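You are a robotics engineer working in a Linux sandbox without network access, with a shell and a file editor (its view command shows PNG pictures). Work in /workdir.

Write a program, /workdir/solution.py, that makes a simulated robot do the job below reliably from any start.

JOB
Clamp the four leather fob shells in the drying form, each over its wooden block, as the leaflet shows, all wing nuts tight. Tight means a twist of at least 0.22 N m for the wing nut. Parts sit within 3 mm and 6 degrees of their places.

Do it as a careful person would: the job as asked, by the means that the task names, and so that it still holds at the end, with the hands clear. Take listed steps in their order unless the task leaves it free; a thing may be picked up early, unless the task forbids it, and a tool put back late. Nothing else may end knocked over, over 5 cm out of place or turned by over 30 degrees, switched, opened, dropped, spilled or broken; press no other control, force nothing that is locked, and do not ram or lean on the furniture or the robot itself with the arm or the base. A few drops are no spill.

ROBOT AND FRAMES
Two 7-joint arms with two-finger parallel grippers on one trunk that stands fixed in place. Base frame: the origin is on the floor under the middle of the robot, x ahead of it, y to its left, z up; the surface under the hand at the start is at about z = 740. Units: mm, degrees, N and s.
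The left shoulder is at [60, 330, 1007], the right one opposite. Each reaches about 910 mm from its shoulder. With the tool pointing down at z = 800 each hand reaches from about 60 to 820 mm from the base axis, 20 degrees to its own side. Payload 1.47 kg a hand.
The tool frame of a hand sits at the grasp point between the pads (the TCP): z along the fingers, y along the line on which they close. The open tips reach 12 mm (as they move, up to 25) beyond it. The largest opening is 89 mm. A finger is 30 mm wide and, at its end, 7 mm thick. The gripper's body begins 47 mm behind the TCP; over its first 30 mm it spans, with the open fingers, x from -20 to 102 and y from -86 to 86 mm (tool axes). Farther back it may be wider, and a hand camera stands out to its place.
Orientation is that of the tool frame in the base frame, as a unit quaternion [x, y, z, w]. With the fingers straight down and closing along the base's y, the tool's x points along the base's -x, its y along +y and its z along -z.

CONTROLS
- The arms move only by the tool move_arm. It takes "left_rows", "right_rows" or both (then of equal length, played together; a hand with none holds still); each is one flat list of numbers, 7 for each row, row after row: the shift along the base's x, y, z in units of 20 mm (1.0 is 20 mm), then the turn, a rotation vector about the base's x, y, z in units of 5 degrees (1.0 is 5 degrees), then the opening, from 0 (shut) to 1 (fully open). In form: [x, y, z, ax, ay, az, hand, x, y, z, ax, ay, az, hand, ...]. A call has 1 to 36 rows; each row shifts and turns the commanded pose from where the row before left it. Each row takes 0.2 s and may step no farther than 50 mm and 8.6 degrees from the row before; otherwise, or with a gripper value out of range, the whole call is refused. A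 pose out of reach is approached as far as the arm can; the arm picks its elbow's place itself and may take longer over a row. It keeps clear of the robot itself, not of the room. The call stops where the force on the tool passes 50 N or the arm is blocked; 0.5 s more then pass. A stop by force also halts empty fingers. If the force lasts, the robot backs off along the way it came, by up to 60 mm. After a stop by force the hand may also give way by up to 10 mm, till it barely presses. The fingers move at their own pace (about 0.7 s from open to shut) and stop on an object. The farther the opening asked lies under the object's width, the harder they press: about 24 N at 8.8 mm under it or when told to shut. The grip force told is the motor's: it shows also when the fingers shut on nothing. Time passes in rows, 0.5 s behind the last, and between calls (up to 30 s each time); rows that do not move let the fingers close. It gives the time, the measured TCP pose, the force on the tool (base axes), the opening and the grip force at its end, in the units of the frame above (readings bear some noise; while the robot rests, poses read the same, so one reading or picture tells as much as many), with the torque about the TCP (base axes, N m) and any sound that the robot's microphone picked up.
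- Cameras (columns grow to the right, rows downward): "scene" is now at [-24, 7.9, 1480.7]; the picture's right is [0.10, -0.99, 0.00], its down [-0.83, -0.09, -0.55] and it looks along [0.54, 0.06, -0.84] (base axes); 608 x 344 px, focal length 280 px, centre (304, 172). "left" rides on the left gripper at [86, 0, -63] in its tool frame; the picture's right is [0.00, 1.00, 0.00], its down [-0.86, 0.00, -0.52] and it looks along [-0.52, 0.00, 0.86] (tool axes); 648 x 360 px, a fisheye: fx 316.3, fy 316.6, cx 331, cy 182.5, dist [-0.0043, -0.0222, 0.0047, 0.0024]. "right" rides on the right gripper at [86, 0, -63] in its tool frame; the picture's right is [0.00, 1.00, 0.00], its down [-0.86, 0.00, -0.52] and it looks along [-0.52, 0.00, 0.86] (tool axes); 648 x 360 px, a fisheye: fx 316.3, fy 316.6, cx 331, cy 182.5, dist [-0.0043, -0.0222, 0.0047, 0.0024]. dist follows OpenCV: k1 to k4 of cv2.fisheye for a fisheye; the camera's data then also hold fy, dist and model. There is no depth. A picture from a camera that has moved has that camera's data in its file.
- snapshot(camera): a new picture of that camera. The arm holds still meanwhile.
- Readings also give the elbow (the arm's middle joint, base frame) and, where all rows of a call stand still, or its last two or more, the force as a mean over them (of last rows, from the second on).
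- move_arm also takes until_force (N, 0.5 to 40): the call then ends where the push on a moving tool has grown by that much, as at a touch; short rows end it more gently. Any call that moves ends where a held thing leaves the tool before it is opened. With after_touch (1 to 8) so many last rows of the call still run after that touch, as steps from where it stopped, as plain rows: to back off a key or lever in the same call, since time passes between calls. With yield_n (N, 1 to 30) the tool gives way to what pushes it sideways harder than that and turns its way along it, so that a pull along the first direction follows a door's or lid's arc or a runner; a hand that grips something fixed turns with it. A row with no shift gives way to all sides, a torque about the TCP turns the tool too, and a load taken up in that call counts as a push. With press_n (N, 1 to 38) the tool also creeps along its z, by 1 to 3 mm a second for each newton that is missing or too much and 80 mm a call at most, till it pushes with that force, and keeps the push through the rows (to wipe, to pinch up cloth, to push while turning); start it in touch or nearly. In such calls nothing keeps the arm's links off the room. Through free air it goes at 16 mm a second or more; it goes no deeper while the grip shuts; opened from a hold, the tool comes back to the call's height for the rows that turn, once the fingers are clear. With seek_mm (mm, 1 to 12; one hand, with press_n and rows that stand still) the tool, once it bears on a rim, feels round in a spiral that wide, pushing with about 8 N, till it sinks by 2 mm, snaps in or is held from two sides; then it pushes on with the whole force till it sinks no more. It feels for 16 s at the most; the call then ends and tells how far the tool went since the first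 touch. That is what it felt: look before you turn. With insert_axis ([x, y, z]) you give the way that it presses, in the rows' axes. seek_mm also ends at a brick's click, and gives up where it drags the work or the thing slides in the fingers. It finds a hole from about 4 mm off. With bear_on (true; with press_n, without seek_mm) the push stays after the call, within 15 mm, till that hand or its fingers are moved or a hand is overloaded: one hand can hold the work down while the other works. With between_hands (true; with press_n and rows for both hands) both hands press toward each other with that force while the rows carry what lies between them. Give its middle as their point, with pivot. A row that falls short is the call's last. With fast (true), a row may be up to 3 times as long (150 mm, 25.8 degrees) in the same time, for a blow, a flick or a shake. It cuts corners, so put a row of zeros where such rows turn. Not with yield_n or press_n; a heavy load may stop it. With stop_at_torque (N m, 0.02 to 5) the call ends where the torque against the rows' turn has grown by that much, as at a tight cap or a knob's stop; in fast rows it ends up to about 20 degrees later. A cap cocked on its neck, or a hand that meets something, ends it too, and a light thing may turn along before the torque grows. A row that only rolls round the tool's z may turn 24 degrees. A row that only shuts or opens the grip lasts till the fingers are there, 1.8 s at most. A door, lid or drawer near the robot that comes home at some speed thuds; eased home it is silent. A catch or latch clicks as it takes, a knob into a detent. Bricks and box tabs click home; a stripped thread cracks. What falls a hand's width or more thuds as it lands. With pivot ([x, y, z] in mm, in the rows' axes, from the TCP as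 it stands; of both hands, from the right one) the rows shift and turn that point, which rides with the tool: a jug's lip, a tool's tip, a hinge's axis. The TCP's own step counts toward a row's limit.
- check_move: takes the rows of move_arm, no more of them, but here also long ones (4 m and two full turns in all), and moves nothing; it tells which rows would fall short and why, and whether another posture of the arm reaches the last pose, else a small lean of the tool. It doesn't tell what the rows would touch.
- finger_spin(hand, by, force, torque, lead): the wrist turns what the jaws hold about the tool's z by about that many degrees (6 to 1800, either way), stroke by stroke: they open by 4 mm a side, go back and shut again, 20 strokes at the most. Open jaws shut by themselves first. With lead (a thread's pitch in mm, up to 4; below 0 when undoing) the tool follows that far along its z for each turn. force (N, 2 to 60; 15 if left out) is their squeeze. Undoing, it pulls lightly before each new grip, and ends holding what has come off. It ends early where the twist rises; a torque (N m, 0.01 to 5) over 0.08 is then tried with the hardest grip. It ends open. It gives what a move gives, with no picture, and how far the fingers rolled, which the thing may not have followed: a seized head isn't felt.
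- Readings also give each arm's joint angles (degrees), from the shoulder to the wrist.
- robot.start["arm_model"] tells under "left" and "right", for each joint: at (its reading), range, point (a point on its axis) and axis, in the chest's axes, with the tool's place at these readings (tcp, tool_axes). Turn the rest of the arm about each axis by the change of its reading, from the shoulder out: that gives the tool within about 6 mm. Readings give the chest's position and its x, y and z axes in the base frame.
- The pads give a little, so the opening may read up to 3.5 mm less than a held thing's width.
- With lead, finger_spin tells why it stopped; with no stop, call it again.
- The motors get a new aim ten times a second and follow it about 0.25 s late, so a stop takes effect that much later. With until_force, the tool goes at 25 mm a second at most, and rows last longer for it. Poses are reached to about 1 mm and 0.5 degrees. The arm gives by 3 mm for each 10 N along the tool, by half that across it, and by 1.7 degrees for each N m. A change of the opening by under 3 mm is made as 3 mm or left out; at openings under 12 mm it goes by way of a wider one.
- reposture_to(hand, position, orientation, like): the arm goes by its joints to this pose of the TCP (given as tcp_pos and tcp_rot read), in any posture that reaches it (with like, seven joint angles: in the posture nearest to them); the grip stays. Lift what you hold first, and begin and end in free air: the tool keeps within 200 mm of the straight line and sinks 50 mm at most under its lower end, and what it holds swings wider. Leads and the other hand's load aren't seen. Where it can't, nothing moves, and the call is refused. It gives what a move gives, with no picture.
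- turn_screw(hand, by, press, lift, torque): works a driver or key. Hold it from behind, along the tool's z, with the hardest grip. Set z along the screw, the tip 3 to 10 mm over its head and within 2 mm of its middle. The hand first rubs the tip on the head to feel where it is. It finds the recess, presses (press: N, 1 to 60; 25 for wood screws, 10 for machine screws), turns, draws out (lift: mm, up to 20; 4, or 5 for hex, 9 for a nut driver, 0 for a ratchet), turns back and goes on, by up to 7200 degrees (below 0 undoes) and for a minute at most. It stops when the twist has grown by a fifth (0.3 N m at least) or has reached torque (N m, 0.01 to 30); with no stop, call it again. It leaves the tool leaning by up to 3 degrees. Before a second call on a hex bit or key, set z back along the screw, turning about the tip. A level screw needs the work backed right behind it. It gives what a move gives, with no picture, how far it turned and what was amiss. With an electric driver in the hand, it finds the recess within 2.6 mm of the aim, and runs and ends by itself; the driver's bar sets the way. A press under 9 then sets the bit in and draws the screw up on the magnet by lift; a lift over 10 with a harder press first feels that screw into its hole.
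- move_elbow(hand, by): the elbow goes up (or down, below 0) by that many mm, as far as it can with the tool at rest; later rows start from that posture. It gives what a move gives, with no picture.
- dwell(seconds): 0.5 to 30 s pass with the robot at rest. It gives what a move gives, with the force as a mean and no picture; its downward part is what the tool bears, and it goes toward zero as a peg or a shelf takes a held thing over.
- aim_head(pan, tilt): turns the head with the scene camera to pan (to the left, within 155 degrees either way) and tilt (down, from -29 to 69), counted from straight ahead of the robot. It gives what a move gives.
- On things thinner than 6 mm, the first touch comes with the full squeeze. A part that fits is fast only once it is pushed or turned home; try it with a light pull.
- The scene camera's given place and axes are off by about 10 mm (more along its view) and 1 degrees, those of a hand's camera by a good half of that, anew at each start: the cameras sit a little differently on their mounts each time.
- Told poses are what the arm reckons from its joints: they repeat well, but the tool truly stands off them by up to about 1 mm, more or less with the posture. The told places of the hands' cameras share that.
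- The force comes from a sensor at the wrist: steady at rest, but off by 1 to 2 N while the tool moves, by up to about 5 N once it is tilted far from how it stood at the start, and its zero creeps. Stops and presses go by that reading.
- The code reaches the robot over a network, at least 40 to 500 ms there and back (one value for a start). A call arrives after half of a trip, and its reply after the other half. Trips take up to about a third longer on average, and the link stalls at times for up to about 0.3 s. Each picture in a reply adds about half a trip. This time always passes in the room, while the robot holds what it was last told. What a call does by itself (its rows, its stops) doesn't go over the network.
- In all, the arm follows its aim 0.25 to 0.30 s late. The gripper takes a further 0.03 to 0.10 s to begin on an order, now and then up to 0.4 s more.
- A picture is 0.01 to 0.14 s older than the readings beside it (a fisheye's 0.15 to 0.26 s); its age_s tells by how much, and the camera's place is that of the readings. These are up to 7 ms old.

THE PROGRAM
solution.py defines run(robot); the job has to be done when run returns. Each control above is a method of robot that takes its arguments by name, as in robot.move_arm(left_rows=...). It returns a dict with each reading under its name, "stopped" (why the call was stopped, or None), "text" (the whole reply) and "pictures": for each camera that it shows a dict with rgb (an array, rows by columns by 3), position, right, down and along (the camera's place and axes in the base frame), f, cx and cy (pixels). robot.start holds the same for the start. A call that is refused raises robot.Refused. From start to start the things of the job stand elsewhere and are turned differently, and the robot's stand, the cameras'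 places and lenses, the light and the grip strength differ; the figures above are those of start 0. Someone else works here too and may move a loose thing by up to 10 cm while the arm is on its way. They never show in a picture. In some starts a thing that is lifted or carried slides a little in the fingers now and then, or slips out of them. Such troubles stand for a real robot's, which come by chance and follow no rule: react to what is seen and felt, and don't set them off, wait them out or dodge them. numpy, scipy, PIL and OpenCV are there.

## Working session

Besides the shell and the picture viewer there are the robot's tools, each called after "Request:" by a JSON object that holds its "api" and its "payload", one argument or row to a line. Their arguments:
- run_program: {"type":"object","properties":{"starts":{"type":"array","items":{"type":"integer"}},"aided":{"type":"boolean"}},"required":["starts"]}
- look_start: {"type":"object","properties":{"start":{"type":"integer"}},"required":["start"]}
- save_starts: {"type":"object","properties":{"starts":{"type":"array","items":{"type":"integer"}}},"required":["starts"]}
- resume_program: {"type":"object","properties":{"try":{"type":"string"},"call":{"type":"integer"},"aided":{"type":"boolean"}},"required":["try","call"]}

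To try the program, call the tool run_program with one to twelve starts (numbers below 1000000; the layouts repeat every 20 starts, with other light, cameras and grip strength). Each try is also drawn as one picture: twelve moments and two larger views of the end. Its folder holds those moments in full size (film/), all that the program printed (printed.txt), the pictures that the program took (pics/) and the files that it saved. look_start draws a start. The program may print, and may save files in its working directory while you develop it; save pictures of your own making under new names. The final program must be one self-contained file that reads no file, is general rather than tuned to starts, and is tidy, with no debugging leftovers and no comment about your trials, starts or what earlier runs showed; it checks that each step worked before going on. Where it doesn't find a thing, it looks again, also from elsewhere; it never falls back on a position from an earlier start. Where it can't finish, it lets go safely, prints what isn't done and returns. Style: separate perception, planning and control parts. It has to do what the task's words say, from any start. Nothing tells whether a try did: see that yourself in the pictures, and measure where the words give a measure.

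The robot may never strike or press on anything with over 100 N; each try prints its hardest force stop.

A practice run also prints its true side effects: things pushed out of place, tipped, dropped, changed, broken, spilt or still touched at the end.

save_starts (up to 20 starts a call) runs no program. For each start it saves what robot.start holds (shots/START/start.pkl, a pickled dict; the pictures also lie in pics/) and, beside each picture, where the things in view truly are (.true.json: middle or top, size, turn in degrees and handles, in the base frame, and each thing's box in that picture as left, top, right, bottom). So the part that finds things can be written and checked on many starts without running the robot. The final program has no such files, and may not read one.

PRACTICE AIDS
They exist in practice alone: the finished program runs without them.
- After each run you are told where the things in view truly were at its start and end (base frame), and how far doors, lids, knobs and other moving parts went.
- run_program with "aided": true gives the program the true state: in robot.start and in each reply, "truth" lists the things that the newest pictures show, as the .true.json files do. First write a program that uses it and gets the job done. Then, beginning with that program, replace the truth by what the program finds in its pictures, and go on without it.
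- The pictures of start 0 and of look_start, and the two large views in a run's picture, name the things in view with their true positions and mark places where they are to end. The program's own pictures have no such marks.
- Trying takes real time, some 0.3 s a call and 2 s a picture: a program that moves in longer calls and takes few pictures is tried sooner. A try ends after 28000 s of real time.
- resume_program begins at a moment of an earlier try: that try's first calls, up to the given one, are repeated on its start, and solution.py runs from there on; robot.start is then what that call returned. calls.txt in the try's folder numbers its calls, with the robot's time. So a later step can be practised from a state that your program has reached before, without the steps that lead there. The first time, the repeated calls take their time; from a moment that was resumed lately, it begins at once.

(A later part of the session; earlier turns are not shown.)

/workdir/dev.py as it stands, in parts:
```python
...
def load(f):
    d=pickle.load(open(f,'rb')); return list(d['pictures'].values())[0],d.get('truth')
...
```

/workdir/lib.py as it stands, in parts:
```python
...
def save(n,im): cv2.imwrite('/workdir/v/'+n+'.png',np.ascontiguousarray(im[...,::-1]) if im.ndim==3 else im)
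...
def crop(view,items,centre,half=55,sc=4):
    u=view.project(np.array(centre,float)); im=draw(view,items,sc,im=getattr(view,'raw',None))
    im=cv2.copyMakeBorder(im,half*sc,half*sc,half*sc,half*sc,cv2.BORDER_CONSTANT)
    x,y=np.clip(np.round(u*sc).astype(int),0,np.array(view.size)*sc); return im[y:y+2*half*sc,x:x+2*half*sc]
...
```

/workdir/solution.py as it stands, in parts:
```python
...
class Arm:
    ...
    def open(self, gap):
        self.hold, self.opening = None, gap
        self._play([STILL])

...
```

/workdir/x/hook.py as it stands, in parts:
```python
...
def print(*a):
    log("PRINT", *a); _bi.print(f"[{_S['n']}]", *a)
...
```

Request:
{"api": "run_program", "payload": {
  "starts": [3024,3025,3026,3027,3028,3029,3030,3031,3032,3033,3034,3035]
}}

```text
start 3024: the program ran to its end; ended at 1648 s after 1009 calls; force stops 0; side effects: none; picture: runs/033_start3024/film.png
truly, at the start (base frame, mm): drying form base middle [629.0, 103.0, 762.0], turned -94.0 degrees; oval form block middle [559.0, 289.0, 750.0], turned -180.0 degrees; square form block middle [577.0, 389.0, 753.0], turned -44.0 degrees; square form block middle [502.0, 336.0, 753.0], turned 90.0 degrees; oval form block middle [657.0, 392.0, 753.0], turned 68.0 degrees; oval leather shell middle [566.0, 475.0, 755.0], turned 90.0 degrees; square leather shell middle [707.0, 494.0, 752.0], turned 12.0 degrees; square leather shell middle [493.0, 475.0, 755.0], turned -90.0 degrees; oval leather shell middle [578.0, 635.0, 749.0], turned 74.0 degrees; clamp frame middle [430.0, 96.0, 759.0], turned -93.0 degrees; brass washer middle [434.0, -140.0, 756.0], turned 90.0 degrees; brass washer middle [498.0, -140.0, 756.0], turned 90.0 degrees; brass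 washer middle [562.0, -140.0, 756.0], turned 90.0 degrees; brass washer middle [626.0, -140.0, 756.0], turned 90.0 degrees; wing nut middle [450.0, -299.0, 748.0], turned 63.0 degrees; wing nut middle [498.0, -210.0, 757.0], turned 82.0 degrees
truly, at the end (base frame, mm): drying form base middle [626.0, 103.0, 762.0], turned -94.0 degrees; oval leather shell middle [663.0, 145.0, 764.0], turned 86.0 degrees; square leather shell middle [596.0, 150.0, 764.0], turned -93.0 degrees; square leather shell middle [658.0, 56.0, 764.0], turned -94.0 degrees; oval leather shell middle [590.0, 60.0, 764.0], turned -95.0 degrees; clamp frame middle [627.0, 103.0, 778.0], turned -94.0 degrees; brass washer middle [678.0, 208.0, 771.0], turned 162.0 degrees; brass washer middle [575.0, -1.0, 770.0], turned 119.0 degrees; brass washer middle [589.0, 214.0, 771.0], turned 130.0 degrees; brass washer middle [665.0, -8.0, 770.0], turned 101.0 degrees; wing nut middle [678.0, 208.0, 784.0], turned 12.0 degrees; wing nut middle [588.0, 214.0, 784.0], turned -60.0 degrees; wing nut middle [664.0, -7.0, 783.0], turned 21.0 degrees; wing nut middle [575.0, -2.0, 783.0], turned -54.0 degrees; fob shell board middle [530.0, 420.0, 743.0], turned -90.0 degrees; wing nut board middle [530.0, -180.0, 748.0], turned -90.0 degrees
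Trying again, as the washer slipped out of the fingers.
Trying again, as something is under the fingers.
The shells are clamped and all wing nuts are tight.

start 3025: the program ran to its end; ended at 1698 s after 1017 calls; force stops 0; side effects: none; picture: runs/033_start3025/film.png
truly, at the start (base frame, mm): drying form base middle [679.0, -20.0, 762.0], turned -97.0 degrees; oval form block middle [551.0, 196.0, 753.0], turned 34.0 degrees; square form block middle [452.0, 142.0, 751.0], turned 143.0 degrees; square form block middle [634.0, 181.0, 753.0], turned -149.0 degrees; oval form block middle [721.0, 226.0, 753.0], turned 34.0 degrees; oval leather shell middle [616.0, 325.0, 755.0], turned 90.0 degrees; square leather shell middle [728.0, 322.0, 755.0], turned -75.0 degrees; square leather shell middle [543.0, 325.0, 755.0], turned -90.0 degrees; oval leather shell middle [428.0, 339.0, 754.0], turned 35.0 degrees; clamp frame middle [488.0, -33.0, 759.0], turned -94.0 degrees; brass washer middle [484.0, -290.0, 756.0], turned 90.0 degrees; brass washer middle [548.0, -290.0, 756.0], turned 90.0 degrees; brass washer middle [612.0, -290.0, 756.0], turned 90.0 degrees; brass washer middle [676.0, -290.0, 756.0], turned 90.0 degrees; wing nut middle [438.0, -370.0, 747.0], turned -55.0 degrees; wing nut middle [548.0, -360.0, 757.0], turned 82.0 degrees
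truly, at the end (base frame, mm): drying form base middle [649.0, -18.0, 762.0], turned -97.0 degrees; oval leather shell middle [611.0, -59.0, 764.0], turned -97.0 degrees; square leather shell middle [677.0, -67.0, 764.0], turned -97.0 degrees; square leather shell middle [622.0, 31.0, 764.0], turned -97.0 degrees; oval leather shell middle [689.0, 22.0, 764.0], turned 83.0 degrees; clamp frame middle [649.0, -18.0, 778.0], turned -97.0 degrees; brass washer middle [708.0, 83.0, 771.0], turned -172.0 degrees; brass washer middle [592.0, -120.0, 770.0], turned 114.0 degrees; brass washer middle [619.0, 95.0, 771.0], turned 111.0 degrees; brass washer middle [681.0, -131.0, 770.0], turned 118.0 degrees; wing nut middle [591.0, -120.0, 783.0], turned -56.0 degrees; wing nut middle [618.0, 95.0, 784.0], turned 59.0 degrees; wing nut middle [681.0, -131.0, 783.0], turned 17.0 degrees; wing nut middle [707.0, 83.0, 784.0], turned 70.0 degrees; fob shell board middle [580.0, 270.0, 743.0], turned -90.0 degrees; wing nut board middle [580.0, -330.0, 748.0], turned -90.0 degrees
The shells are clamped and all wing nuts are tight.

start 3026: the program ran to its end; ended at 1824 s after 943 calls; force stops 0; side effects: none; picture: runs/033_start3026/film.png
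truly, at the start (base frame, mm): drying form base middle [513.0, 63.0, 762.0], turned -87.0 degrees; oval form block middle [387.0, 285.0, 753.0], turned -166.0 degrees; square form block middle [586.0, 325.0, 752.0], turned -78.0 degrees; square form block middle [466.0, 310.0, 753.0], turned -88.0 degrees; oval form block middle [618.0, 250.0, 747.0], turned 96.0 degrees; oval leather shell middle [466.0, 425.0, 755.0], turned 90.0 degrees; square leather shell middle [595.0, 416.0, 753.0], turned 93.0 degrees; square leather shell middle [393.0, 425.0, 755.0], turned -90.0 degrees; oval leather shell middle [266.0, 459.0, 753.0], turned -136.0 degrees; clamp frame middle [324.0, 70.0, 759.0], turned -94.0 degrees; brass washer middle [334.0, -190.0, 756.0], turned 90.0 degrees; brass washer middle [398.0, -190.0, 756.0], turned 90.0 degrees; brass washer middle [462.0, -190.0, 756.0], turned 90.0 degrees; brass washer middle [526.0, -190.0, 756.0], turned 90.0 degrees; wing nut middle [513.0, -292.0, 754.0], turned 30.0 degrees; wing nut middle [398.0, -260.0, 757.0], turned 82.0 degrees
truly, at the end (base frame, mm): drying form base middle [508.0, 64.0, 762.0], turned -87.0 degrees; oval leather shell middle [541.0, 110.0, 764.0], turned 93.0 degrees; square leather shell middle [546.0, 20.0, 764.0], turned 92.0 degrees; square leather shell middle [474.0, 107.0, 764.0], turned -87.0 degrees; oval leather shell middle [477.0, 17.0, 764.0], turned -88.0 degrees; clamp frame middle [509.0, 64.0, 778.0], turned -87.0 degrees; brass washer middle [549.0, 174.0, 771.0], turned 4.0 degrees; brass washer middle [469.0, -46.0, 770.0], turned 83.0 degrees; brass washer middle [459.0, 170.0, 771.0], turned 108.0 degrees; brass washer middle [559.0, -41.0, 770.0], turned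 118.0 degrees; wing nut middle [548.0, 174.0, 784.0], turned 20.0 degrees; wing nut middle [469.0, -46.0, 783.0], turned -21.0 degrees; wing nut middle [459.0, 170.0, 784.0], turned 79.0 degrees; wing nut middle [558.0, -42.0, 783.0], turned 21.0 degrees; fob shell board middle [430.0, 370.0, 743.0], turned -90.0 degrees; wing nut board middle [429.0, -230.0, 748.0], turned -90.0 degrees
Trying again, as the square block slipped out of the fingers.
The shells are clamped and all wing nuts are tight.

start 3027: the program ran to its end; ended at 1668 s after 937 calls; force stops 0; side effects: none; picture: runs/033_start3027/film.png
truly, at the start (base frame, mm): drying form base middle [591.0, 46.0, 762.0], turned -95.0 degrees; oval form block middle [446.0, 270.0, 753.0], turned -113.0 degrees; square form block middle [332.0, 222.0, 747.0], turned 166.0 degrees; square form block middle [503.0, 260.0, 753.0], turned 92.0 degrees; oval form block middle [762.0, 386.0, 747.0], turned -58.0 degrees; oval leather shell middle [516.0, 425.0, 755.0], turned 90.0 degrees; square leather shell middle [634.0, 299.0, 754.0], turned 110.0 degrees; square leather shell middle [443.0, 425.0, 755.0], turned -90.0 degrees; oval leather shell middle [324.0, 423.0, 754.0], turned 46.0 degrees; clamp frame middle [399.0, 55.0, 759.0], turned -87.0 degrees; brass washer middle [384.0, -190.0, 756.0], turned 90.0 degrees; brass washer middle [448.0, -190.0, 756.0], turned 90.0 degrees; brass washer middle [512.0, -190.0, 756.0], turned 90.0 degrees; brass washer middle [576.0, -190.0, 756.0], turned 90.0 degrees; wing nut middle [330.0, -160.0, 748.0], turned 8.0 degrees; wing nut middle [448.0, -260.0, 757.0], turned 82.0 degrees
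truly, at the end (base frame, mm): drying form base middle [588.0, 46.0, 762.0], turned -96.0 degrees; oval leather shell middle [627.0, 87.0, 764.0], turned 84.0 degrees; square leather shell middle [618.0, -1.0, 764.0], turned 84.0 degrees; square leather shell middle [559.0, 94.0, 764.0], turned -96.0 degrees; oval leather shell middle [551.0, 4.0, 764.0], turned -96.0 degrees; clamp frame middle [589.0, 46.0, 778.0], turned -96.0 degrees; brass washer middle [645.0, 149.0, 771.0], turned 174.0 degrees; brass washer middle [533.0, -57.0, 770.0], turned 89.0 degrees; brass washer middle [554.0, 158.0, 771.0], turned 117.0 degrees; brass washer middle [623.0, -66.0, 770.0], turned 104.0 degrees; wing nut middle [554.0, 158.0, 784.0], turned 120.0 degrees; wing nut middle [533.0, -57.0, 783.0], turned 5.0 degrees; wing nut middle [622.0, -66.0, 783.0], turned 20.0 degrees; wing nut middle [644.0, 149.0, 784.0], turned 14.0 degrees; fob shell board middle [480.0, 370.0, 743.0], turned -90.0 degrees; wing nut board middle [479.0, -231.0, 748.0], turned -90.0 degrees
The shells are clamped and all wing nuts are tight.

start 3028: the program ran to its end; ended at 1613 s after 940 calls; force stops 0; side effects: none; picture: runs/033_start3028/film.png
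truly, at the start (base frame, mm): drying form base middle [592.0, 70.0, 762.0], turned -97.0 degrees; oval form block middle [444.0, 299.0, 753.0], turned 83.0 degrees; square form block middle [387.0, 236.0, 751.0], turned -22.0 degrees; square form block middle [530.0, 259.0, 753.0], turned 77.0 degrees; oval form block middle [637.0, 305.0, 752.0], turned 45.0 degrees; oval leather shell middle [518.0, 413.0, 755.0], turned 89.0 degrees; square leather shell middle [591.0, 413.0, 755.0], turned -91.0 degrees; square leather shell middle [445.0, 414.0, 755.0], turned -91.0 degrees; oval leather shell middle [322.0, 435.0, 753.0], turned 79.0 degrees; clamp frame middle [375.0, 68.0, 759.0], turned -94.0 degrees; brass washer middle [379.0, -197.0, 756.0], turned 92.0 degrees; brass washer middle [443.0, -195.0, 756.0], turned 92.0 degrees; brass washer middle [507.0, -193.0, 756.0], turned 92.0 degrees; brass washer middle [571.0, -191.0, 756.0], turned 92.0 degrees; wing nut middle [388.0, -119.0, 748.0], turned -71.0 degrees; wing nut middle [445.0, -265.0, 757.0], turned 84.0 degrees
truly, at the end (base frame, mm): drying form base middle [589.0, 71.0, 762.0], turned -97.0 degrees; oval leather shell middle [551.0, 29.0, 764.0], turned -97.0 degrees; square leather shell middle [618.0, 22.0, 764.0], turned -96.0 degrees; square leather shell middle [561.0, 119.0, 764.0], turned -97.0 degrees; oval leather shell middle [629.0, 111.0, 764.0], turned 83.0 degrees; clamp frame middle [589.0, 71.0, 778.0], turned -97.0 degrees; brass washer middle [647.0, 173.0, 771.0], turned -179.0 degrees; brass washer middle [532.0, -31.0, 770.0], turned 108.0 degrees; brass washer middle [558.0, 184.0, 771.0], turned 157.0 degrees; brass washer middle [622.0, -42.0, 770.0],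 turned 120.0 degrees; wing nut middle [621.0, -41.0, 783.0], turned 16.0 degrees; wing nut middle [646.0, 173.0, 784.0], turned -79.0 degrees; wing nut middle [532.0, -31.0, 783.0], turned 6.0 degrees; wing nut middle [557.0, 184.0, 784.0], turned 27.0 degrees; wing nut board middle [476.0, -234.0, 748.0], turned -88.0 degrees; fob shell board middle [481.0, 359.0, 743.0], turned -91.0 degrees
The shells are clamped and all wing nuts are tight.

start 3029: the program ran to its end; ended at 1825 s after 949 calls; force stops 0; side effects: none; picture: runs/033_start3029/film.png
truly, at the start (base frame, mm): drying form base middle [543.0, 68.0, 762.0], turned -84.0 degrees; oval form block middle [382.0, 245.0, 752.0], turned -82.0 degrees; square form block middle [301.0, 278.0, 753.0], turned 174.0 degrees; square form block middle [478.0, 290.0, 753.0], turned 2.0 degrees; oval form block middle [568.0, 261.0, 753.0], turned 101.0 degrees; oval leather shell middle [466.0, 425.0, 755.0], turned 90.0 degrees; square leather shell middle [645.0, 369.0, 749.0], turned 62.0 degrees; square leather shell middle [393.0, 425.0, 755.0], turned -90.0 degrees; oval leather shell middle [293.0, 384.0, 755.0], turned 41.0 degrees; clamp frame middle [331.0, 48.0, 759.0], turned -89.0 degrees; brass washer middle [334.0, -190.0, 756.0], turned 90.0 degrees; brass washer middle [398.0, -190.0, 756.0], turned 90.0 degrees; brass washer middle [462.0, -190.0, 756.0], turned 90.0 degrees; brass washer middle [526.0, -190.0, 756.0], turned 90.0 degrees; wing nut middle [391.0, -370.0, 748.0], turned -118.0 degrees; wing nut middle [398.0, -260.0, 757.0], turned 82.0 degrees
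truly, at the end (base frame, mm): drying form base middle [540.0, 68.0, 762.0], turned -84.0 degrees; oval leather shell middle [570.0, 116.0, 764.0], turned 95.0 degrees; square leather shell middle [579.0, 26.0, 764.0], turned -85.0 degrees; square leather shell middle [502.0, 109.0, 764.0], turned -84.0 degrees; oval leather shell middle [511.0, 19.0, 764.0], turned -85.0 degrees; clamp frame middle [541.0, 68.0, 778.0], turned -84.0 degrees; brass washer middle [574.0, 180.0, 771.0], turned -104.0 degrees; brass washer middle [506.0, -44.0, 770.0], turned 83.0 degrees; brass washer middle [485.0, 171.0, 771.0], turned 128.0 degrees; brass washer middle [596.0, -35.0, 770.0], turned 88.0 degrees; wing nut middle [574.0, 180.0, 784.0], turned 41.0 degrees; wing nut middle [506.0, -44.0, 783.0], turned -10.0 degrees; wing nut middle [484.0, 171.0, 784.0], turned 66.0 degrees; wing nut middle [595.0, -35.0, 783.0], turned 63.0 degrees; fob shell board middle [430.0, 370.0, 743.0], turned -90.0 degrees; wing nut board middle [430.0, -229.0, 748.0], turned -90.0 degrees
The shells are clamped and all wing nuts are tight.

start 3030: the program ran to its end; ended at 1608 s after 956 calls; force stops 0; side effects: none; picture: runs/033_start3030/film.png
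truly, at the start (base frame, mm): drying form base middle [598.0, -59.0, 762.0], turned -88.0 degrees; oval form block middle [439.0, 158.0, 753.0], turned -40.0 degrees; square form block middle [454.0, 446.0, 747.0], turned 4.0 degrees; square form block middle [514.0, 206.0, 753.0], turned -89.0 degrees; oval form block middle [629.0, 153.0, 752.0], turned -84.0 degrees; oval leather shell middle [516.0, 322.0, 755.0], turned 89.0 degrees; square leather shell middle [613.0, 333.0, 755.0], turned -53.0 degrees; square leather shell middle [443.0, 323.0, 755.0], turned -91.0 degrees; oval leather shell middle [317.0, 258.0, 753.0], turned 50.0 degrees; clamp frame middle [385.0, -21.0, 759.0], turned -92.0 degrees; brass washer middle [384.0, -290.0, 756.0], turned 90.0 degrees; brass washer middle [448.0, -290.0, 756.0], turned 90.0 degrees; brass washer middle [512.0, -290.0, 756.0], turned 90.0 degrees; brass washer middle [576.0, -290.0, 756.0], turned 90.0 degrees; wing nut middle [307.0, -316.0, 748.0], turned -164.0 degrees; wing nut middle [448.0, -360.0, 757.0], turned 82.0 degrees
truly, at the end (base frame, mm): drying form base middle [596.0, -60.0, 762.0], turned -88.0 degrees; oval leather shell middle [564.0, -106.0, 764.0], turned -87.0 degrees; square leather shell middle [632.0, -104.0, 764.0], turned 92.0 degrees; square leather shell middle [561.0, -17.0, 764.0], turned -88.0 degrees; oval leather shell middle [629.0, -15.0, 764.0], turned 92.0 degrees; clamp frame middle [597.0, -60.0, 778.0], turned -88.0 degrees; brass washer middle [638.0, 50.0, 771.0], turned 104.0 degrees; brass washer middle [555.0, -169.0, 770.0], turned 101.0 degrees; brass washer middle [548.0, 47.0, 771.0], turned 116.0 degrees; brass washer middle [645.0, -166.0,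 770.0], turned 107.0 degrees; wing nut middle [554.0, -169.0, 783.0], turned -76.0 degrees; wing nut middle [548.0, 47.0, 784.0], turned 78.0 degrees; wing nut middle [644.0, -166.0, 783.0], turned 21.0 degrees; wing nut middle [638.0, 50.0, 784.0], turned 24.0 degrees; fob shell board middle [478.0, 267.0, 743.0], turned -91.0 degrees; wing nut board middle [480.0, -331.0, 748.0], turned -90.0 degrees
The shells are clamped and all wing nuts are tight.

start 3031: the program ran to its end; ended at 1517 s after 940 calls; force stops 0; side effects: none; picture: runs/033_start3031/film.png
truly, at the start (base frame, mm): drying form base middle [471.0, 45.0, 762.0], turned -94.0 degrees; oval form block middle [345.0, 283.0, 753.0], turned 179.0 degrees; square form block middle [259.0, 334.0, 753.0], turned -82.0 degrees; square form block middle [414.0, 296.0, 753.0], turned -91.0 degrees; oval form block middle [674.0, 378.0, 747.0], turned -69.0 degrees; oval leather shell middle [419.0, 411.0, 755.0], turned 87.0 degrees; square leather shell middle [540.0, 319.0, 753.0], turned 175.0 degrees; square leather shell middle [347.0, 414.0, 755.0], turned -93.0 degrees; oval leather shell middle [246.0, 490.0, 753.0], turned 106.0 degrees; clamp frame middle [298.0, 84.0, 759.0], turned -88.0 degrees; brass washer middle [284.0, -190.0, 756.0], turned 90.0 degrees; brass washer middle [348.0, -190.0, 756.0], turned 90.0 degrees; brass washer middle [412.0, -190.0, 756.0], turned 90.0 degrees; brass washer middle [476.0, -190.0, 756.0], turned 90.0 degrees; wing nut middle [272.0, -92.0, 748.0], turned 0.0 degrees; wing nut middle [348.0, -260.0, 757.0], turned 82.0 degrees
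truly, at the end (base frame, mm): drying form base middle [469.0, 47.0, 762.0], turned -94.0 degrees; oval leather shell middle [506.0, 90.0, 764.0], turned 86.0 degrees; square leather shell middle [499.0, -1.0, 764.0], turned 85.0 degrees; square leather shell middle [439.0, 96.0, 764.0], turned -94.0 degrees; oval leather shell middle [431.0, 6.0, 764.0], turned -94.0 degrees; clamp frame middle [469.0, 48.0, 778.0], turned -95.0 degrees; brass washer middle [522.0, 151.0, 771.0], turned 103.0 degrees; brass washer middle [416.0, -57.0, 770.0], turned 89.0 degrees; brass washer middle [433.0, 159.0, 771.0], turned 125.0 degrees; brass washer middle [506.0, -64.0, 770.0], turned 100.0 degrees; wing nut middle [505.0, -64.0, 783.0], turned 16.0 degrees; wing nut middle [415.0, -57.0, 783.0], turned 4.0 degrees; wing nut middle [432.0, 159.0, 784.0], turned 105.0 degrees; wing nut middle [522.0, 152.0, 784.0], turned 77.0 degrees; fob shell board middle [380.0, 358.0, 743.0], turned -93.0 degrees; wing nut board middle [380.0, -230.0, 748.0], turned -90.0 degrees
The shells are clamped and all wing nuts are tight.

start 3032: the program ran to its end; ended at 1679 s after 958 calls; force stops 0; side effects: none; picture: runs/033_start3032/film.png
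truly, at the start (base frame, mm): drying form base middle [515.0, -102.0, 762.0], turned -96.0 degrees; oval form block middle [394.0, 91.0, 750.0], turned -174.0 degrees; square form block middle [539.0, 296.0, 753.0], turned 62.0 degrees; square form block middle [470.0, 91.0, 751.0], turned -147.0 degrees; oval form block middle [598.0, 183.0, 750.0], turned -50.0 degrees; oval leather shell middle [466.0, 275.0, 755.0], turned 90.0 degrees; square leather shell middle [706.0, 278.0, 749.0], turned -60.0 degrees; square leather shell middle [393.0, 275.0, 755.0], turned -90.0 degrees; oval leather shell middle [288.0, 302.0, 755.0], turned 123.0 degrees; clamp frame middle [345.0, -80.0, 759.0], turned -90.0 degrees; brass washer middle [334.0, -340.0, 756.0], turned 90.0 degrees; brass washer middle [398.0, -340.0, 756.0], turned 90.0 degrees; brass washer middle [462.0, -340.0, 756.0], turned 90.0 degrees; brass washer middle [526.0, -340.0, 756.0], turned 90.0 degrees; wing nut middle [602.0, -420.0, 748.0], turned 8.0 degrees; wing nut middle [398.0, -410.0, 757.0], turned 82.0 degrees
truly, at the end (base frame, mm): drying form base middle [511.0, -84.0, 762.0], turned -98.0 degrees; oval leather shell middle [551.0, -45.0, 764.0], turned 82.0 degrees; square leather shell middle [485.0, -35.0, 764.0], turned -98.0 degrees; square leather shell middle [539.0, -134.0, 764.0], turned -98.0 degrees; oval leather shell middle [471.0, -124.0, 764.0], turned -98.0 degrees; clamp frame middle [511.0, -85.0, 778.0], turned -98.0 degrees; brass washer middle [572.0, 16.0, 771.0], turned 121.0 degrees; brass washer middle [451.0, -186.0, 770.0], turned 112.0 degrees; brass washer middle [483.0, 29.0, 771.0], turned 125.0 degrees; brass washer middle [541.0, -198.0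, 770.0], turned 93.0 degrees; wing nut middle [571.0, 16.0, 784.0], turned 4.0 degrees; wing nut middle [482.0, 29.0, 784.0], turned 91.0 degrees; wing nut middle [540.0, -198.0, 783.0], turned 15.0 degrees; wing nut middle [451.0, -185.0, 783.0], turned -56.0 degrees; wing nut board middle [430.0, -380.0, 748.0], turned -90.0 degrees; fob shell board middle [430.0, 220.0, 743.0], turned -90.0 degrees
Trying again, as the right hand met something on its way.
The shells are clamped and all wing nuts are tight.

start 3033: the program ran to its end; ended at 1384 s after 892 calls; force stops 0; side effects: none; picture: runs/033_start3033/film.png
truly, at the start (base frame, mm): drying form base middle [478.0, 56.0, 762.0], turned -95.0 degrees; oval form block middle [418.0, 237.0, 747.0], turned -179.0 degrees; square form block middle [411.0, 549.0, 747.0], turned -46.0 degrees; square form block middle [346.0, 292.0, 753.0], turned 161.0 degrees; oval form block middle [535.0, 271.0, 752.0], turned -169.0 degrees; oval leather shell middle [416.0, 425.0, 755.0], turned 90.0 degrees; square leather shell middle [591.0, 409.0, 749.0], turned -89.0 degrees; square leather shell middle [343.0, 425.0, 755.0], turned -90.0 degrees; oval leather shell middle [237.0, 444.0, 755.0], turned -32.0 degrees; clamp frame middle [295.0, 103.0, 759.0], turned -90.0 degrees; brass washer middle [284.0, -190.0, 756.0], turned 90.0 degrees; brass washer middle [348.0, -190.0, 756.0], turned 90.0 degrees; brass washer middle [412.0, -190.0, 756.0], turned 90.0 degrees; brass washer middle [476.0, -190.0, 756.0], turned 90.0 degrees; wing nut middle [461.0, -297.0, 754.0], turned 80.0 degrees; wing nut middle [348.0, -260.0, 757.0], turned 82.0 degrees
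truly, at the end (base frame, mm): drying form base middle [476.0, 55.0, 762.0], turned -96.0 degrees; oval leather shell middle [515.0, 97.0, 764.0], turned 85.0 degrees; square leather shell middle [506.0, 6.0, 764.0], turned -95.0 degrees; square leather shell middle [447.0, 102.0, 764.0], turned -95.0 degrees; oval leather shell middle [438.0, 13.0, 764.0], turned -96.0 degrees; clamp frame middle [477.0, 55.0, 778.0], turned -96.0 degrees; brass washer middle [530.0, 158.0, 771.0], turned 56.0 degrees; brass washer middle [421.0, -48.0, 770.0], turned 99.0 degrees; brass washer middle [442.0, 167.0, 771.0], turned 129.0 degrees; brass washer middle [511.0, -57.0, 770.0], turned 114.0 degrees; wing nut middle [421.0, -48.0, 783.0], turned -24.0 degrees; wing nut middle [441.0, 167.0, 784.0], turned 72.0 degrees; wing nut middle [510.0, -57.0, 783.0], turned 20.0 degrees; fob shell board middle [380.0, 368.0, 743.0], turned -88.0 degrees; wing nut board middle [380.0, -230.0, 748.0], turned -90.0 degrees; yellow duster middle [591.0, 584.0, 750.0], its own corners [[732.0, 507.0, 741.0], [667.0, 692.0, 741.0], [488.0, 686.0, 743.0], [481.0, 509.0, 741.0]], 58% lying open
The shells are clamped and all wing nuts are tight.

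start 3034: the program ran to its end; ended at 1701 s after 955 calls; force stops 0; side effects: none; picture: runs/033_start3034/film.png
truly, at the start (base frame, mm): drying form base middle [613.0, 92.0, 762.0], turned -91.0 degrees; oval form block middle [481.0, 322.0, 753.0], turned 143.0 degrees; square form block middle [499.0, 589.0, 747.0], turned 133.0 degrees; square form block middle [570.0, 348.0, 753.0], turned -87.0 degrees; oval form block middle [670.0, 312.0, 753.0], turned 142.0 degrees; oval leather shell middle [568.0, 463.0, 755.0], turned 91.0 degrees; square leather shell middle [694.0, 434.0, 753.0], turned -135.0 degrees; square leather shell middle [495.0, 462.0, 755.0], turned -89.0 degrees; oval leather shell middle [407.0, 526.0, 754.0], turned -62.0 degrees; clamp frame middle [421.0, 93.0, 759.0], turned -89.0 degrees; brass washer middle [435.0, -140.0, 756.0], turned 89.0 degrees; brass washer middle [499.0, -141.0, 756.0], turned 89.0 degrees; brass washer middle [563.0, -142.0, 756.0], turned 89.0 degrees; brass washer middle [627.0, -143.0, 756.0], turned 89.0 degrees; wing nut middle [429.0, -313.0, 748.0], turned 138.0 degrees; wing nut middle [497.0, -211.0, 757.0], turned 81.0 degrees
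truly, at the end (base frame, mm): drying form base middle [609.0, 93.0, 762.0], turned -91.0 degrees; oval leather shell middle [645.0, 137.0, 764.0], turned 88.0 degrees; square leather shell middle [642.0, 47.0, 764.0], turned 88.0 degrees; square leather shell middle [578.0, 139.0, 764.0], turned -92.0 degrees; oval leather shell middle [575.0, 48.0, 764.0], turned -92.0 degrees; clamp frame middle [610.0, 93.0, 778.0], turned -92.0 degrees; brass washer middle [658.0, 199.0, 771.0], turned 147.0 degrees; brass washer middle [562.0, -14.0, 770.0], turned 104.0 degrees; brass washer middle [568.0, 202.0, 771.0], turned 133.0 degrees; brass washer middle [652.0, -16.0, 770.0], turned 90.0 degrees; wing nut middle [657.0, 200.0, 784.0], turned 60.0 degrees; wing nut middle [567.0, 202.0, 784.0], turned -57.0 degrees; wing nut middle [651.0, -16.0, 783.0], turned 20.0 degrees; wing nut middle [561.0, -14.0, 783.0], turned 9.0 degrees; fob shell board middle [533.0, 408.0, 743.0], turned -89.0 degrees; wing nut board middle [530.0, -182.0, 748.0], turned -91.0 degrees
Trying again, as the oval shell slipped out of the fingers.
The shells are clamped and all wing nuts are tight.

start 3035: the program ran to its end; ended at 1483 s after 939 calls; force stops 0; side effects: none; picture: runs/033_start3035/film.png
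truly, at the start (base frame, mm): drying form base middle [543.0, -29.0, 762.0], turned -97.0 degrees; oval form block middle [394.0, 210.0, 753.0], turned 84.0 degrees; square form block middle [270.0, 187.0, 751.0], turned 87.0 degrees; square form block middle [389.0, 121.0, 747.0], turned 13.0 degrees; oval form block middle [428.0, 454.0, 747.0], turned 57.0 degrees; oval leather shell middle [466.0, 325.0, 755.0], turned 90.0 degrees; square leather shell middle [597.0, 298.0, 753.0], turned 18.0 degrees; square leather shell middle [393.0, 325.0, 755.0], turned -90.0 degrees; oval leather shell middle [276.0, 350.0, 754.0], turned -174.0 degrees; clamp frame middle [358.0, -49.0, 759.0], turned -93.0 degrees; brass washer middle [334.0, -290.0, 756.0], turned 90.0 degrees; brass washer middle [398.0, -290.0, 756.0], turned 90.0 degrees; brass washer middle [462.0, -290.0, 756.0], turned 90.0 degrees; brass washer middle [526.0, -290.0, 756.0], turned 90.0 degrees; wing nut middle [590.0, -218.0, 748.0], turned -11.0 degrees; wing nut middle [398.0, -360.0, 757.0], turned 82.0 degrees
truly, at the end (base frame, mm): drying form base middle [540.0, -30.0, 762.0], turned -97.0 degrees; oval leather shell middle [501.0, -70.0, 764.0], turned -95.0 degrees; square leather shell middle [569.0, -78.0, 764.0], turned -97.0 degrees; square leather shell middle [512.0, 19.0, 764.0], turned -97.0 degrees; oval leather shell middle [579.0, 11.0, 764.0], turned 83.0 degrees; clamp frame middle [541.0, -29.0, 778.0], turned -97.0 degrees; brass washer middle [598.0, 73.0, 771.0], turned 115.0 degrees; brass washer middle [483.0, -131.0, 770.0], turned 100.0 degrees; brass washer middle [508.0, 82.0, 771.0], turned 135.0 degrees; brass washer middle [573.0, -142.0, 770.0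], turned 108.0 degrees; wing nut middle [483.0, -132.0, 783.0], turned -26.0 degrees; wing nut middle [508.0, 83.0, 784.0], turned 93.0 degrees; wing nut middle [572.0, -142.0, 783.0], turned 16.0 degrees; wing nut middle [597.0, 73.0, 784.0], turned 43.0 degrees; wing nut board middle [430.0, -330.0, 748.0], turned -90.0 degrees; fob shell board middle [430.0, 270.0, 743.0], turned -90.0 degrees
Trying again, as the square block slipped out of the fingers.
Trying again, as the oval shell slipped out of the fingers.
The shells are clamped and all wing nuts are tight.
```

```bash
cd /workdir; cmp solution.py runs/033_start3035/solution.py && echo same; python3 - <<'E'
from PIL import Image, ImageDraw
import glob, json, os
M=Image.new('RGB',(4*400,3*300+2*222))
for i,s in enumerate(range(3024,3036)):
    f=sorted(glob.glob(f'/workdir/runs/033_start{s}/film/*.png'))[-1]
    im=Image.open(f).crop((170,110,470,335)).resize((400,300),Image.LANCZOS)
    ImageDraw.Draw(im).text((4,4),str(s),fill='red')
    M.paste(im,((i%4)*400,(i//4)*300))
fs=sorted(glob.glob('/workdir/runs/033_start3033/pics/*_right.png'),key=lambda f:int(os.path.basename(f).split('_')[0]))[-4:]
for i,f in enumerate(fs):
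    im=Image.open(f).resize((400,222),Image.LANCZOS); ImageDraw.Draw(im).text((4,4),'3033 '+os.path.basename(f),fill='red')
    M.paste(im,(i*400,900))
M.crop((0,0,1600,1122)).save('/workdir/v/ends033.png')
E
cat runs/033_start3032/printed.txt; grep -v "move_arm$\|snapshot$" runs/033_start3032/calls.txt | head -60; ls runs/033_start3032/pics/*.png | wc -l; cat runs/033_start3032/pics/$(ls runs/033_start3032/pics | grep json | sed -n 50p)
```

```text
same
Trying again, as the right hand met something on its way.
The shells are clamped and all wing nuts are tight.
1 4.0 s reposture_to
2 8.0 s reposture_to
3 9.3 s aim_head
5 13.5 s reposture_to
6 14.5 s reposture_to
8 18.6 s move_elbow
24 57.7 s move_elbow
31 75.9 s reposture_to
55 138.0 s move_elbow
100 210.9 s move_elbow
102 215.7 s move_elbow
217 403.3 s move_elbow
222 412.2 s move_elbow
235 430.1 s reposture_to
330 593.9 s move_elbow
436 802.8 s move_elbow
598 1081.0 s reposture_to
600 1085.1 s move_elbow
605 1097.5 s move_elbow
608 1104.8 s reposture_to
718 1297.7 s move_elbow
720 1302.2 s move_elbow
958 1679.1 s reposture_to
162
{"position": [469.2, 365.1, 901.1], "right": [1.0, -0.0057, 0.0013], "down": [-0.0055, -0.8539, 0.5205], "along": [-0.0018, -0.5205, -0.8539], "f": 316.3, "cx": 331.0, "cy": 182.5, "fy": 316.6, "dist": [-0.0043, -0.0222, 0.0047, 0.0024], "model": "fisheye", "age_s": 0.223}
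```

View /workdir/v/ends033.png

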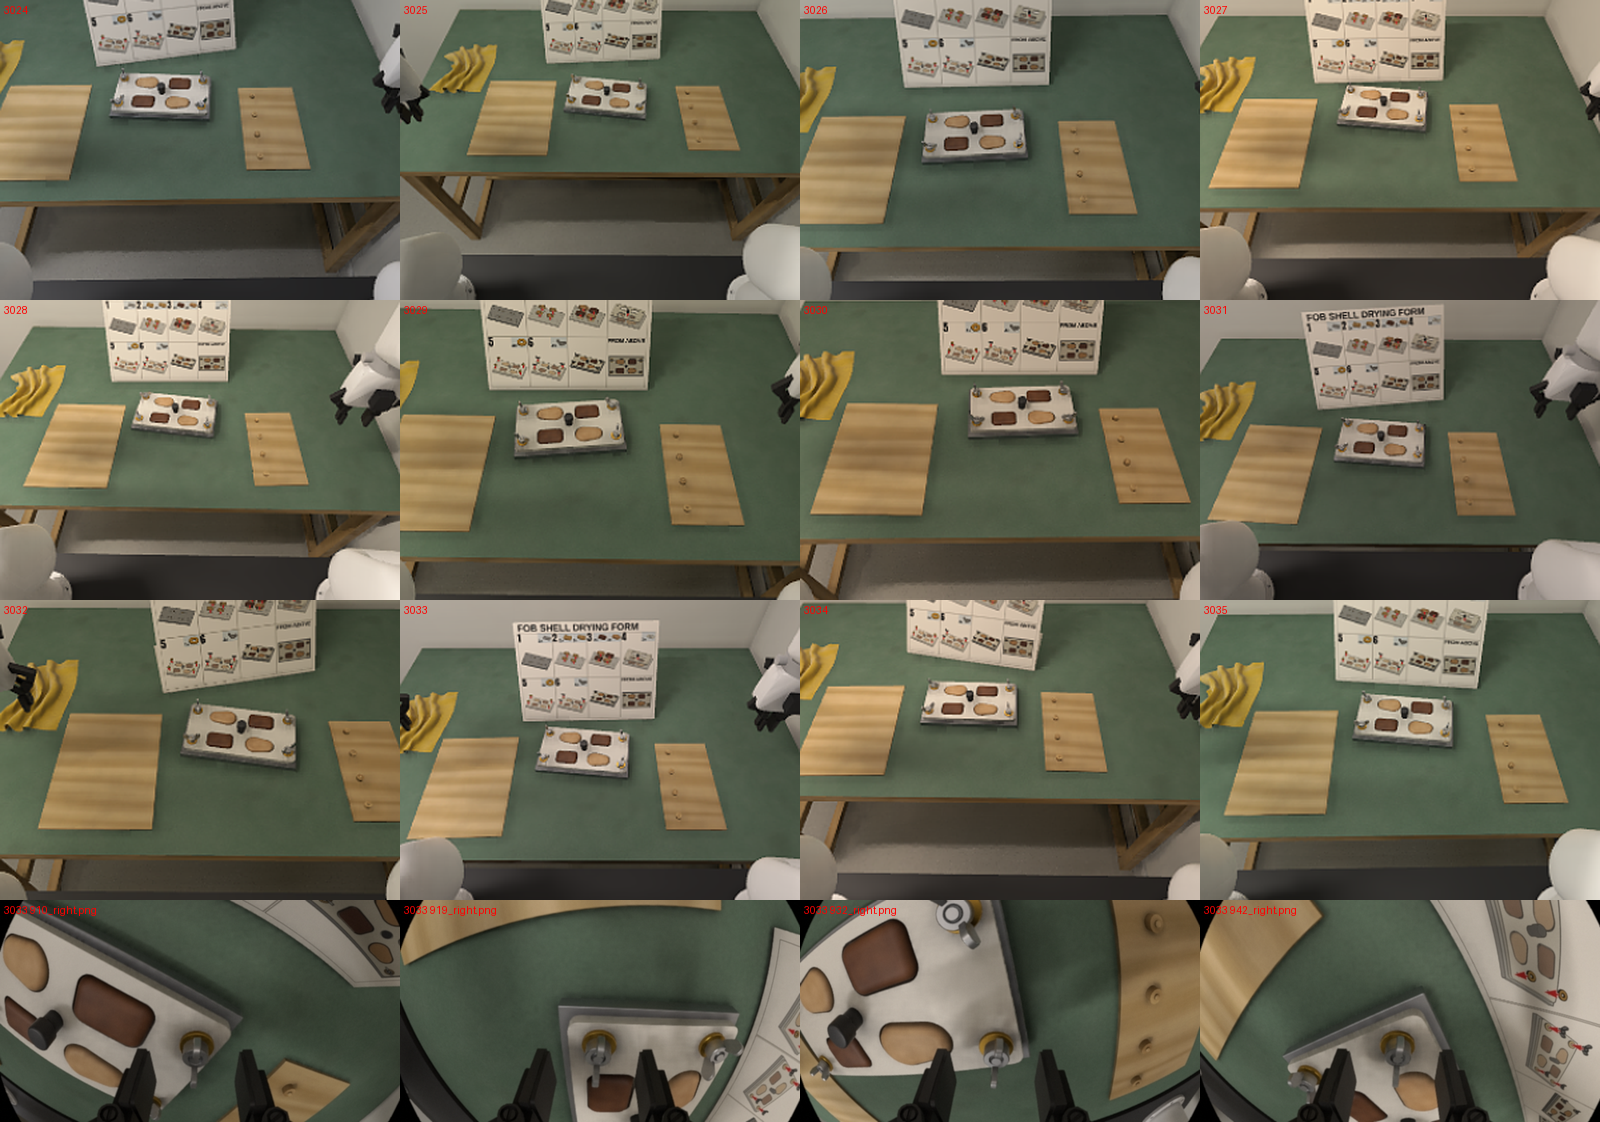

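```bash
cd /workdir; python3 - <<'E'
import glob, json, os
d='runs/033_start3032/'
calls=[l.split() for l in open(d+'calls.txt') if l[0].isdigit()]
snaps=[(int(c[0]),float(c[1])) for c in calls if c[3]=='snapshot']
fs=sorted(glob.glob(d+'pics/*.json'),key=lambda f:int(os.path.basename(f).split('_')[0]))
fs=[f for f in fs if not os.path.basename(f).startswith('000')]
print(len(snaps),len(fs))
for (n,t),f in zip(snaps,fs):
    j=json.load(open(f))
    if n>230: print(n,t,os.path.basename(f),j['position'],[round(a,2) for a in j['along']])
E
sed -n 585,625p runs/033_start3032/calls.txt
```

```text
159 159
231 423.6 271_left.json [507.4, -187.8, 907.7] [0.04, 0.51, -0.86]
233 425.5 273_left.json [508.2, -175.1, 1005.5] [0.03, 0.28, -0.96]
238 435.2 278_right.json [634.3, -305.7, 878.2] [-0.26, -0.45, -0.86]
240 437.0 280_right.json [566.8, -270.1, 878.2] [-0.25, -0.45, -0.86]
246 448.9 287_right.json [557.0, -141.2, 891.4] [-0.05, -0.52, -0.85]
249 453.6 290_right.json [559.4, -128.2, 857.3] [-0.06, -0.53, -0.85]
252 457.1 293_right.json [559.6, -127.7, 901.9] [-0.06, -0.53, -0.85]
254 459.5 295_right.json [567.9, -304.6, 878.4] [-0.25, -0.46, -0.85]
256 461.3 297_right.json [501.4, -269.6, 877.9] [-0.24, -0.45, -0.86]
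262 474.0 304_right.json [488.7, 83.9, 890.6] [-0.05, -0.52, -0.85]
267 480.4 309_right.json [489.7, 97.1, 866.4] [-0.04, -0.53, -0.85]
275 491.4 318_right.json [521.7, -31.4, 1006.2] [-0.02, -0.28, -0.96]
277 495.1 320_right.json [483.0, 70.3, 992.9] [-0.0, -0.23, -0.97]
279 497.7 322_right.json [561.3, 104.9, 895.4] [-0.0, -0.52, -0.86]
281 499.5 324_right.json [486.4, 106.0, 895.6] [-0.0, -0.52, -0.86]
283 503.6 326_right.json [503.8, -366.6, 878.1] [-0.45, -0.26, -0.86]
285 505.3 328_right.json [465.6, -300.8, 878.4] [-0.45, -0.26, -0.86]
291 517.5 335_right.json [501.1, -125.5, 891.2] [-0.32, -0.4, -0.86]
295 523.3 339_right.json [509.2, -115.2, 856.0] [-0.32, -0.41, -0.85]
298 527.2 342_right.json [508.7, -115.1, 898.4] [-0.32, -0.41, -0.85]
300 530.7 344_right.json [409.9, -415.9, 875.7] [-0.52, 0.0, -0.85]
302 532.5 346_right.json [410.2, -340.1, 876.8] [-0.52, 0.0, -0.86]
309 547.0 354_right.json [643.4, 43.7, 890.7] [-0.48, -0.19, -0.86]
312 551.8 357_right.json [654.9, 51.2, 855.9] [-0.48, -0.2, -0.85]
315 555.3 360_right.json [655.0, 50.8, 900.6] [-0.48, -0.2, -0.85]
317 557.5 362_right.json [580.9, -56.2, 1005.3] [-0.26, -0.11, -0.96]
319 561.0 364_right.json [438.2, -262.0, 878.1] [-0.38, 0.35, -0.86]
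321 562.8 366_right.json [387.4, -316.6, 878.4] [-0.38, 0.35, -0.86]
336 606.0 383_right.json [547.6, -478.7, 888.4] [-0.52, -0.03, -0.86]
338 607.8 385_right.json [544.3, -406.1, 888.6] [-0.52, -0.02, -0.86]
344 626.0 391_right.json [612.0, -167.9, 899.5] [-0.48, -0.19, -0.86]
347 630.2 394_right.json [624.8, -163.4, 875.3] [-0.48, -0.2, -0.85]
350 633.9 397_right.json [624.7, -163.6, 920.7] [-0.48, -0.2, -0.85]
353 637.8 400_right.json [624.0, -163.9, 871.7] [-0.48, -0.2, -0.86]
369 665.2 417_right.json [565.6, -279.5, 870.2] [-0.13, 0.5, -0.86]
385 694.7 434_right.json [566.8, -279.8, 869.6] [-0.15, 0.51, -0.85]
401 724.5 451_right.json [566.4, -279.1, 870.4] [-0.14, 0.5, -0.86]
415 749.6 466_right.json [539.7, -509.0, 881.0] [-0.07, 0.52, -0.85]
417 751.4 468_right.json [614.0, -499.2, 880.6] [-0.07, 0.51, -0.86]
428 781.6 479_right.json [468.9, -494.4, 889.7] [-0.51, 0.07, -0.86]
430 783.4 481_right.json [479.1, -419.7, 888.9] [-0.51, 0.07, -0.86]
437 803.0 489_right.json [531.4, 88.8, 901.1] [-0.32, -0.4, -0.86]
443 810.5 495_right.json [538.1, 97.0, 876.8] [-0.31, -0.4, -0.86]
446 814.2 498_right.json [539.1, 97.0, 920.4] [-0.32, -0.4, -0.86]
449 818.1 501_right.json [538.8, 97.4, 870.9] [-0.32, -0.41, -0.86]
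465 845.3 518_right.json [540.4, -36.2, 870.7] [-0.33, 0.4, -0.85]
481 874.6 534_right.json [540.5, -36.9, 869.9] [-0.33, 0.4, -0.85]
497 903.1 551_right.json [540.1, -35.9, 870.2] [-0.33, 0.4, -0.85]
511 927.4 565_right.json [648.1, -529.4, 883.0] [-0.18, 0.49, -0.85]
513 929.2 567_right.json [718.0, -502.9, 885.1] [-0.18, 0.48, -0.86]
519 945.5 574_right.json [511.0, -230.3, 900.1] [-0.41, 0.32, -0.86]
524 957.1 579_right.json [521.1, -238.0, 874.2] [-0.4, 0.33, -0.85]
527 960.5 582_right.json [521.1, -238.0, 919.1] [-0.4, 0.33, -0.85]
530 964.4 585_right.json [521.9, -237.7, 871.6] [-0.4, 0.32, -0.86]
546 988.7 602_right.json [483.6, -265.5, 871.0] [-0.17, 0.48, -0.86]
562 1018.1 618_right.json [483.8, -265.2, 870.1] [-0.18, 0.48, -0.86]
578 1046.1 635_right.json [484.1, -264.8, 869.9] [-0.18, 0.49, -0.85]
594 1074.5 651_right.json [524.0, -133.5, 871.1] [-0.42, -0.31, -0.85]
601 1085.3 658_left.json [336.5, 121.6, 885.1] [-0.45, -0.26, -0.85]
603 1087.1 661_left.json [297.6, 184.6, 885.4] [-0.44, -0.26, -0.86]
606 1097.8 664_left.json [256.8, 196.5, 994.4] [-0.11, -0.2, -0.97]
610 1108.0 668_right.json [560.5, -618.5, 883.4] [0.1, 0.51, -0.85]
612 1110.0 670_right.json [632.8, -632.4, 884.9] [0.1, 0.5, -0.86]
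619 1127.3 677_right.json [634.2, -30.6, 901.2] [-0.41, 0.32, -0.85]
623 1132.3 681_right.json [642.7, -37.5, 875.8] [-0.41, 0.33, -0.85]
626 1135.8 684_right.json [643.8, -37.5, 920.5] [-0.41, 0.33, -0.85]
629 1139.6 687_right.json [642.2, -34.5, 871.2] [-0.42, 0.31, -0.85]
645 1164.3 704_right.json [621.6, -55.3, 869.6] [-0.29, 0.43, -0.85]
661 1193.2 720_right.json [621.1, -54.1, 870.8] [-0.28, 0.42, -0.86]
677 1222.8 737_right.json [620.4, -55.1, 870.1] [-0.29, 0.43, -0.85]
693 1248.8 753_right.json [624.1, 84.8, 871.1] [-0.31, -0.41, -0.86]
698 1257.0 758_right.json [629.3, -193.6, 870.9] [-0.52, -0.02, -0.85]
714 1290.0 775_right.json [613.7, -246.1, 870.7] [-0.43, 0.3, -0.85]
722 1304.4 783_right.json [428.6, 95.3, 871.2] [0.33, -0.4, -0.85]
733 1324.2 794_right.json [442.2, 103.2, 872.2] [0.25, -0.45, -0.86]
739 1334.2 800_right.json [522.5, -133.3, 872.2] [-0.42, -0.3, -0.86]
755 1361.8 817_right.json [454.1, -98.7, 871.0] [-0.01, -0.52, -0.85]
760 1369.7 822_right.json [626.8, 84.4, 871.0] [-0.32, -0.41, -0.86]
771 1389.8 833_right.json [652.3, 45.3, 870.6] [-0.49, -0.18, -0.85]
776 1397.5 838_right.json [590.8, -126.4, 874.9] [-0.3, -0.43, -0.85]
789 1416.0 852_right.json [558.1, 72.5, 875.1] [-0.45, -0.26, -0.86]
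806 1440.4 869_right.json [538.7, -184.7, 875.1] [-0.52, 0.0, -0.86]
819 1461.7 882_right.json [544.0, 96.9, 875.0] [0.17, -0.49, -0.86]
832 1480.0 895_right.json [619.4, -162.0, 873.7] [-0.47, -0.21, -0.85]
844 1499.8 908_right.json [417.8, 82.8, 874.6] [0.4, -0.33, -0.86]
856 1519.3 920_right.json [504.7, -253.1, 874.2] [-0.32, 0.41, -0.85]
866 1534.7 930_right.json [632.5, 78.0, 874.1] [-0.36, -0.37, -0.86]
877 1553.0 941_right.json [621.3, -164.7, 874.4] [-0.48, -0.19, -0.85]
887 1568.1 952_right.json [451.8, 108.9, 875.3] [0.19, -0.48, -0.86]
899 1587.6 964_right.json [508.2, -249.7, 874.4] [-0.33, 0.39, -0.86]
908 1603.1 973_right.json [652.9, 44.1, 874.4] [-0.49, -0.17, -0.86]
919 1618.5 984_right.json [619.1, -163.5, 875.5] [-0.47, -0.2, -0.86]
928 1632.3 993_right.json [472.2, 114.5, 874.3] [0.07, -0.51, -0.86]
939 1650.0 1005_right.json [507.7, -249.7, 876.3] [-0.34, 0.38, -0.86]
948 1663.7 1014_right.json [656.0, 37.7, 874.1] [-0.5, -0.13, -0.86]
585 1060.0 s move_arm
586 1061.8 s move_arm
587 1065.1 s move_arm
588 1066.3 s move_arm
589 1068.9 s move_arm
590 1070.1 s move_arm
591 1071.5 s move_arm
592 1073.1 s move_arm
593 1074.3 s move_arm
594 1074.5 s snapshot
595 1076.0 s move_arm
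596 1077.8 s move_arm
597 1079.2 s move_arm
598 1081.0 s reposture_to
599 1083.7 s move_arm
600 1085.1 s move_elbow
601 1085.3 s snapshot
602 1086.8 s move_arm
603 1087.1 s snapshot
604 1096.0 s move_arm
605 1097.5 s move_elbow
606 1097.8 s snapshot
607 1101.7 s move_arm
608 1104.8 s reposture_to
609 1107.8 s move_arm
610 1108.0 s snapshot
611 1109.8 s move_arm
612 1110.0 s snapshot
613 1116.7 s move_arm
614 1118.7 s move_arm
615 1120.7 s move_arm
616 1122.1 s move_arm
617 1124.7 s move_arm
618 1127.0 s move_arm
619 1127.3 s snapshot
620 1129.1 s move_arm
621 1130.3 s move_arm
622 1132.1 s move_arm
623 1132.3 s snapshot
624 1133.7 s move_arm
625 1135.5 s move_arm
```

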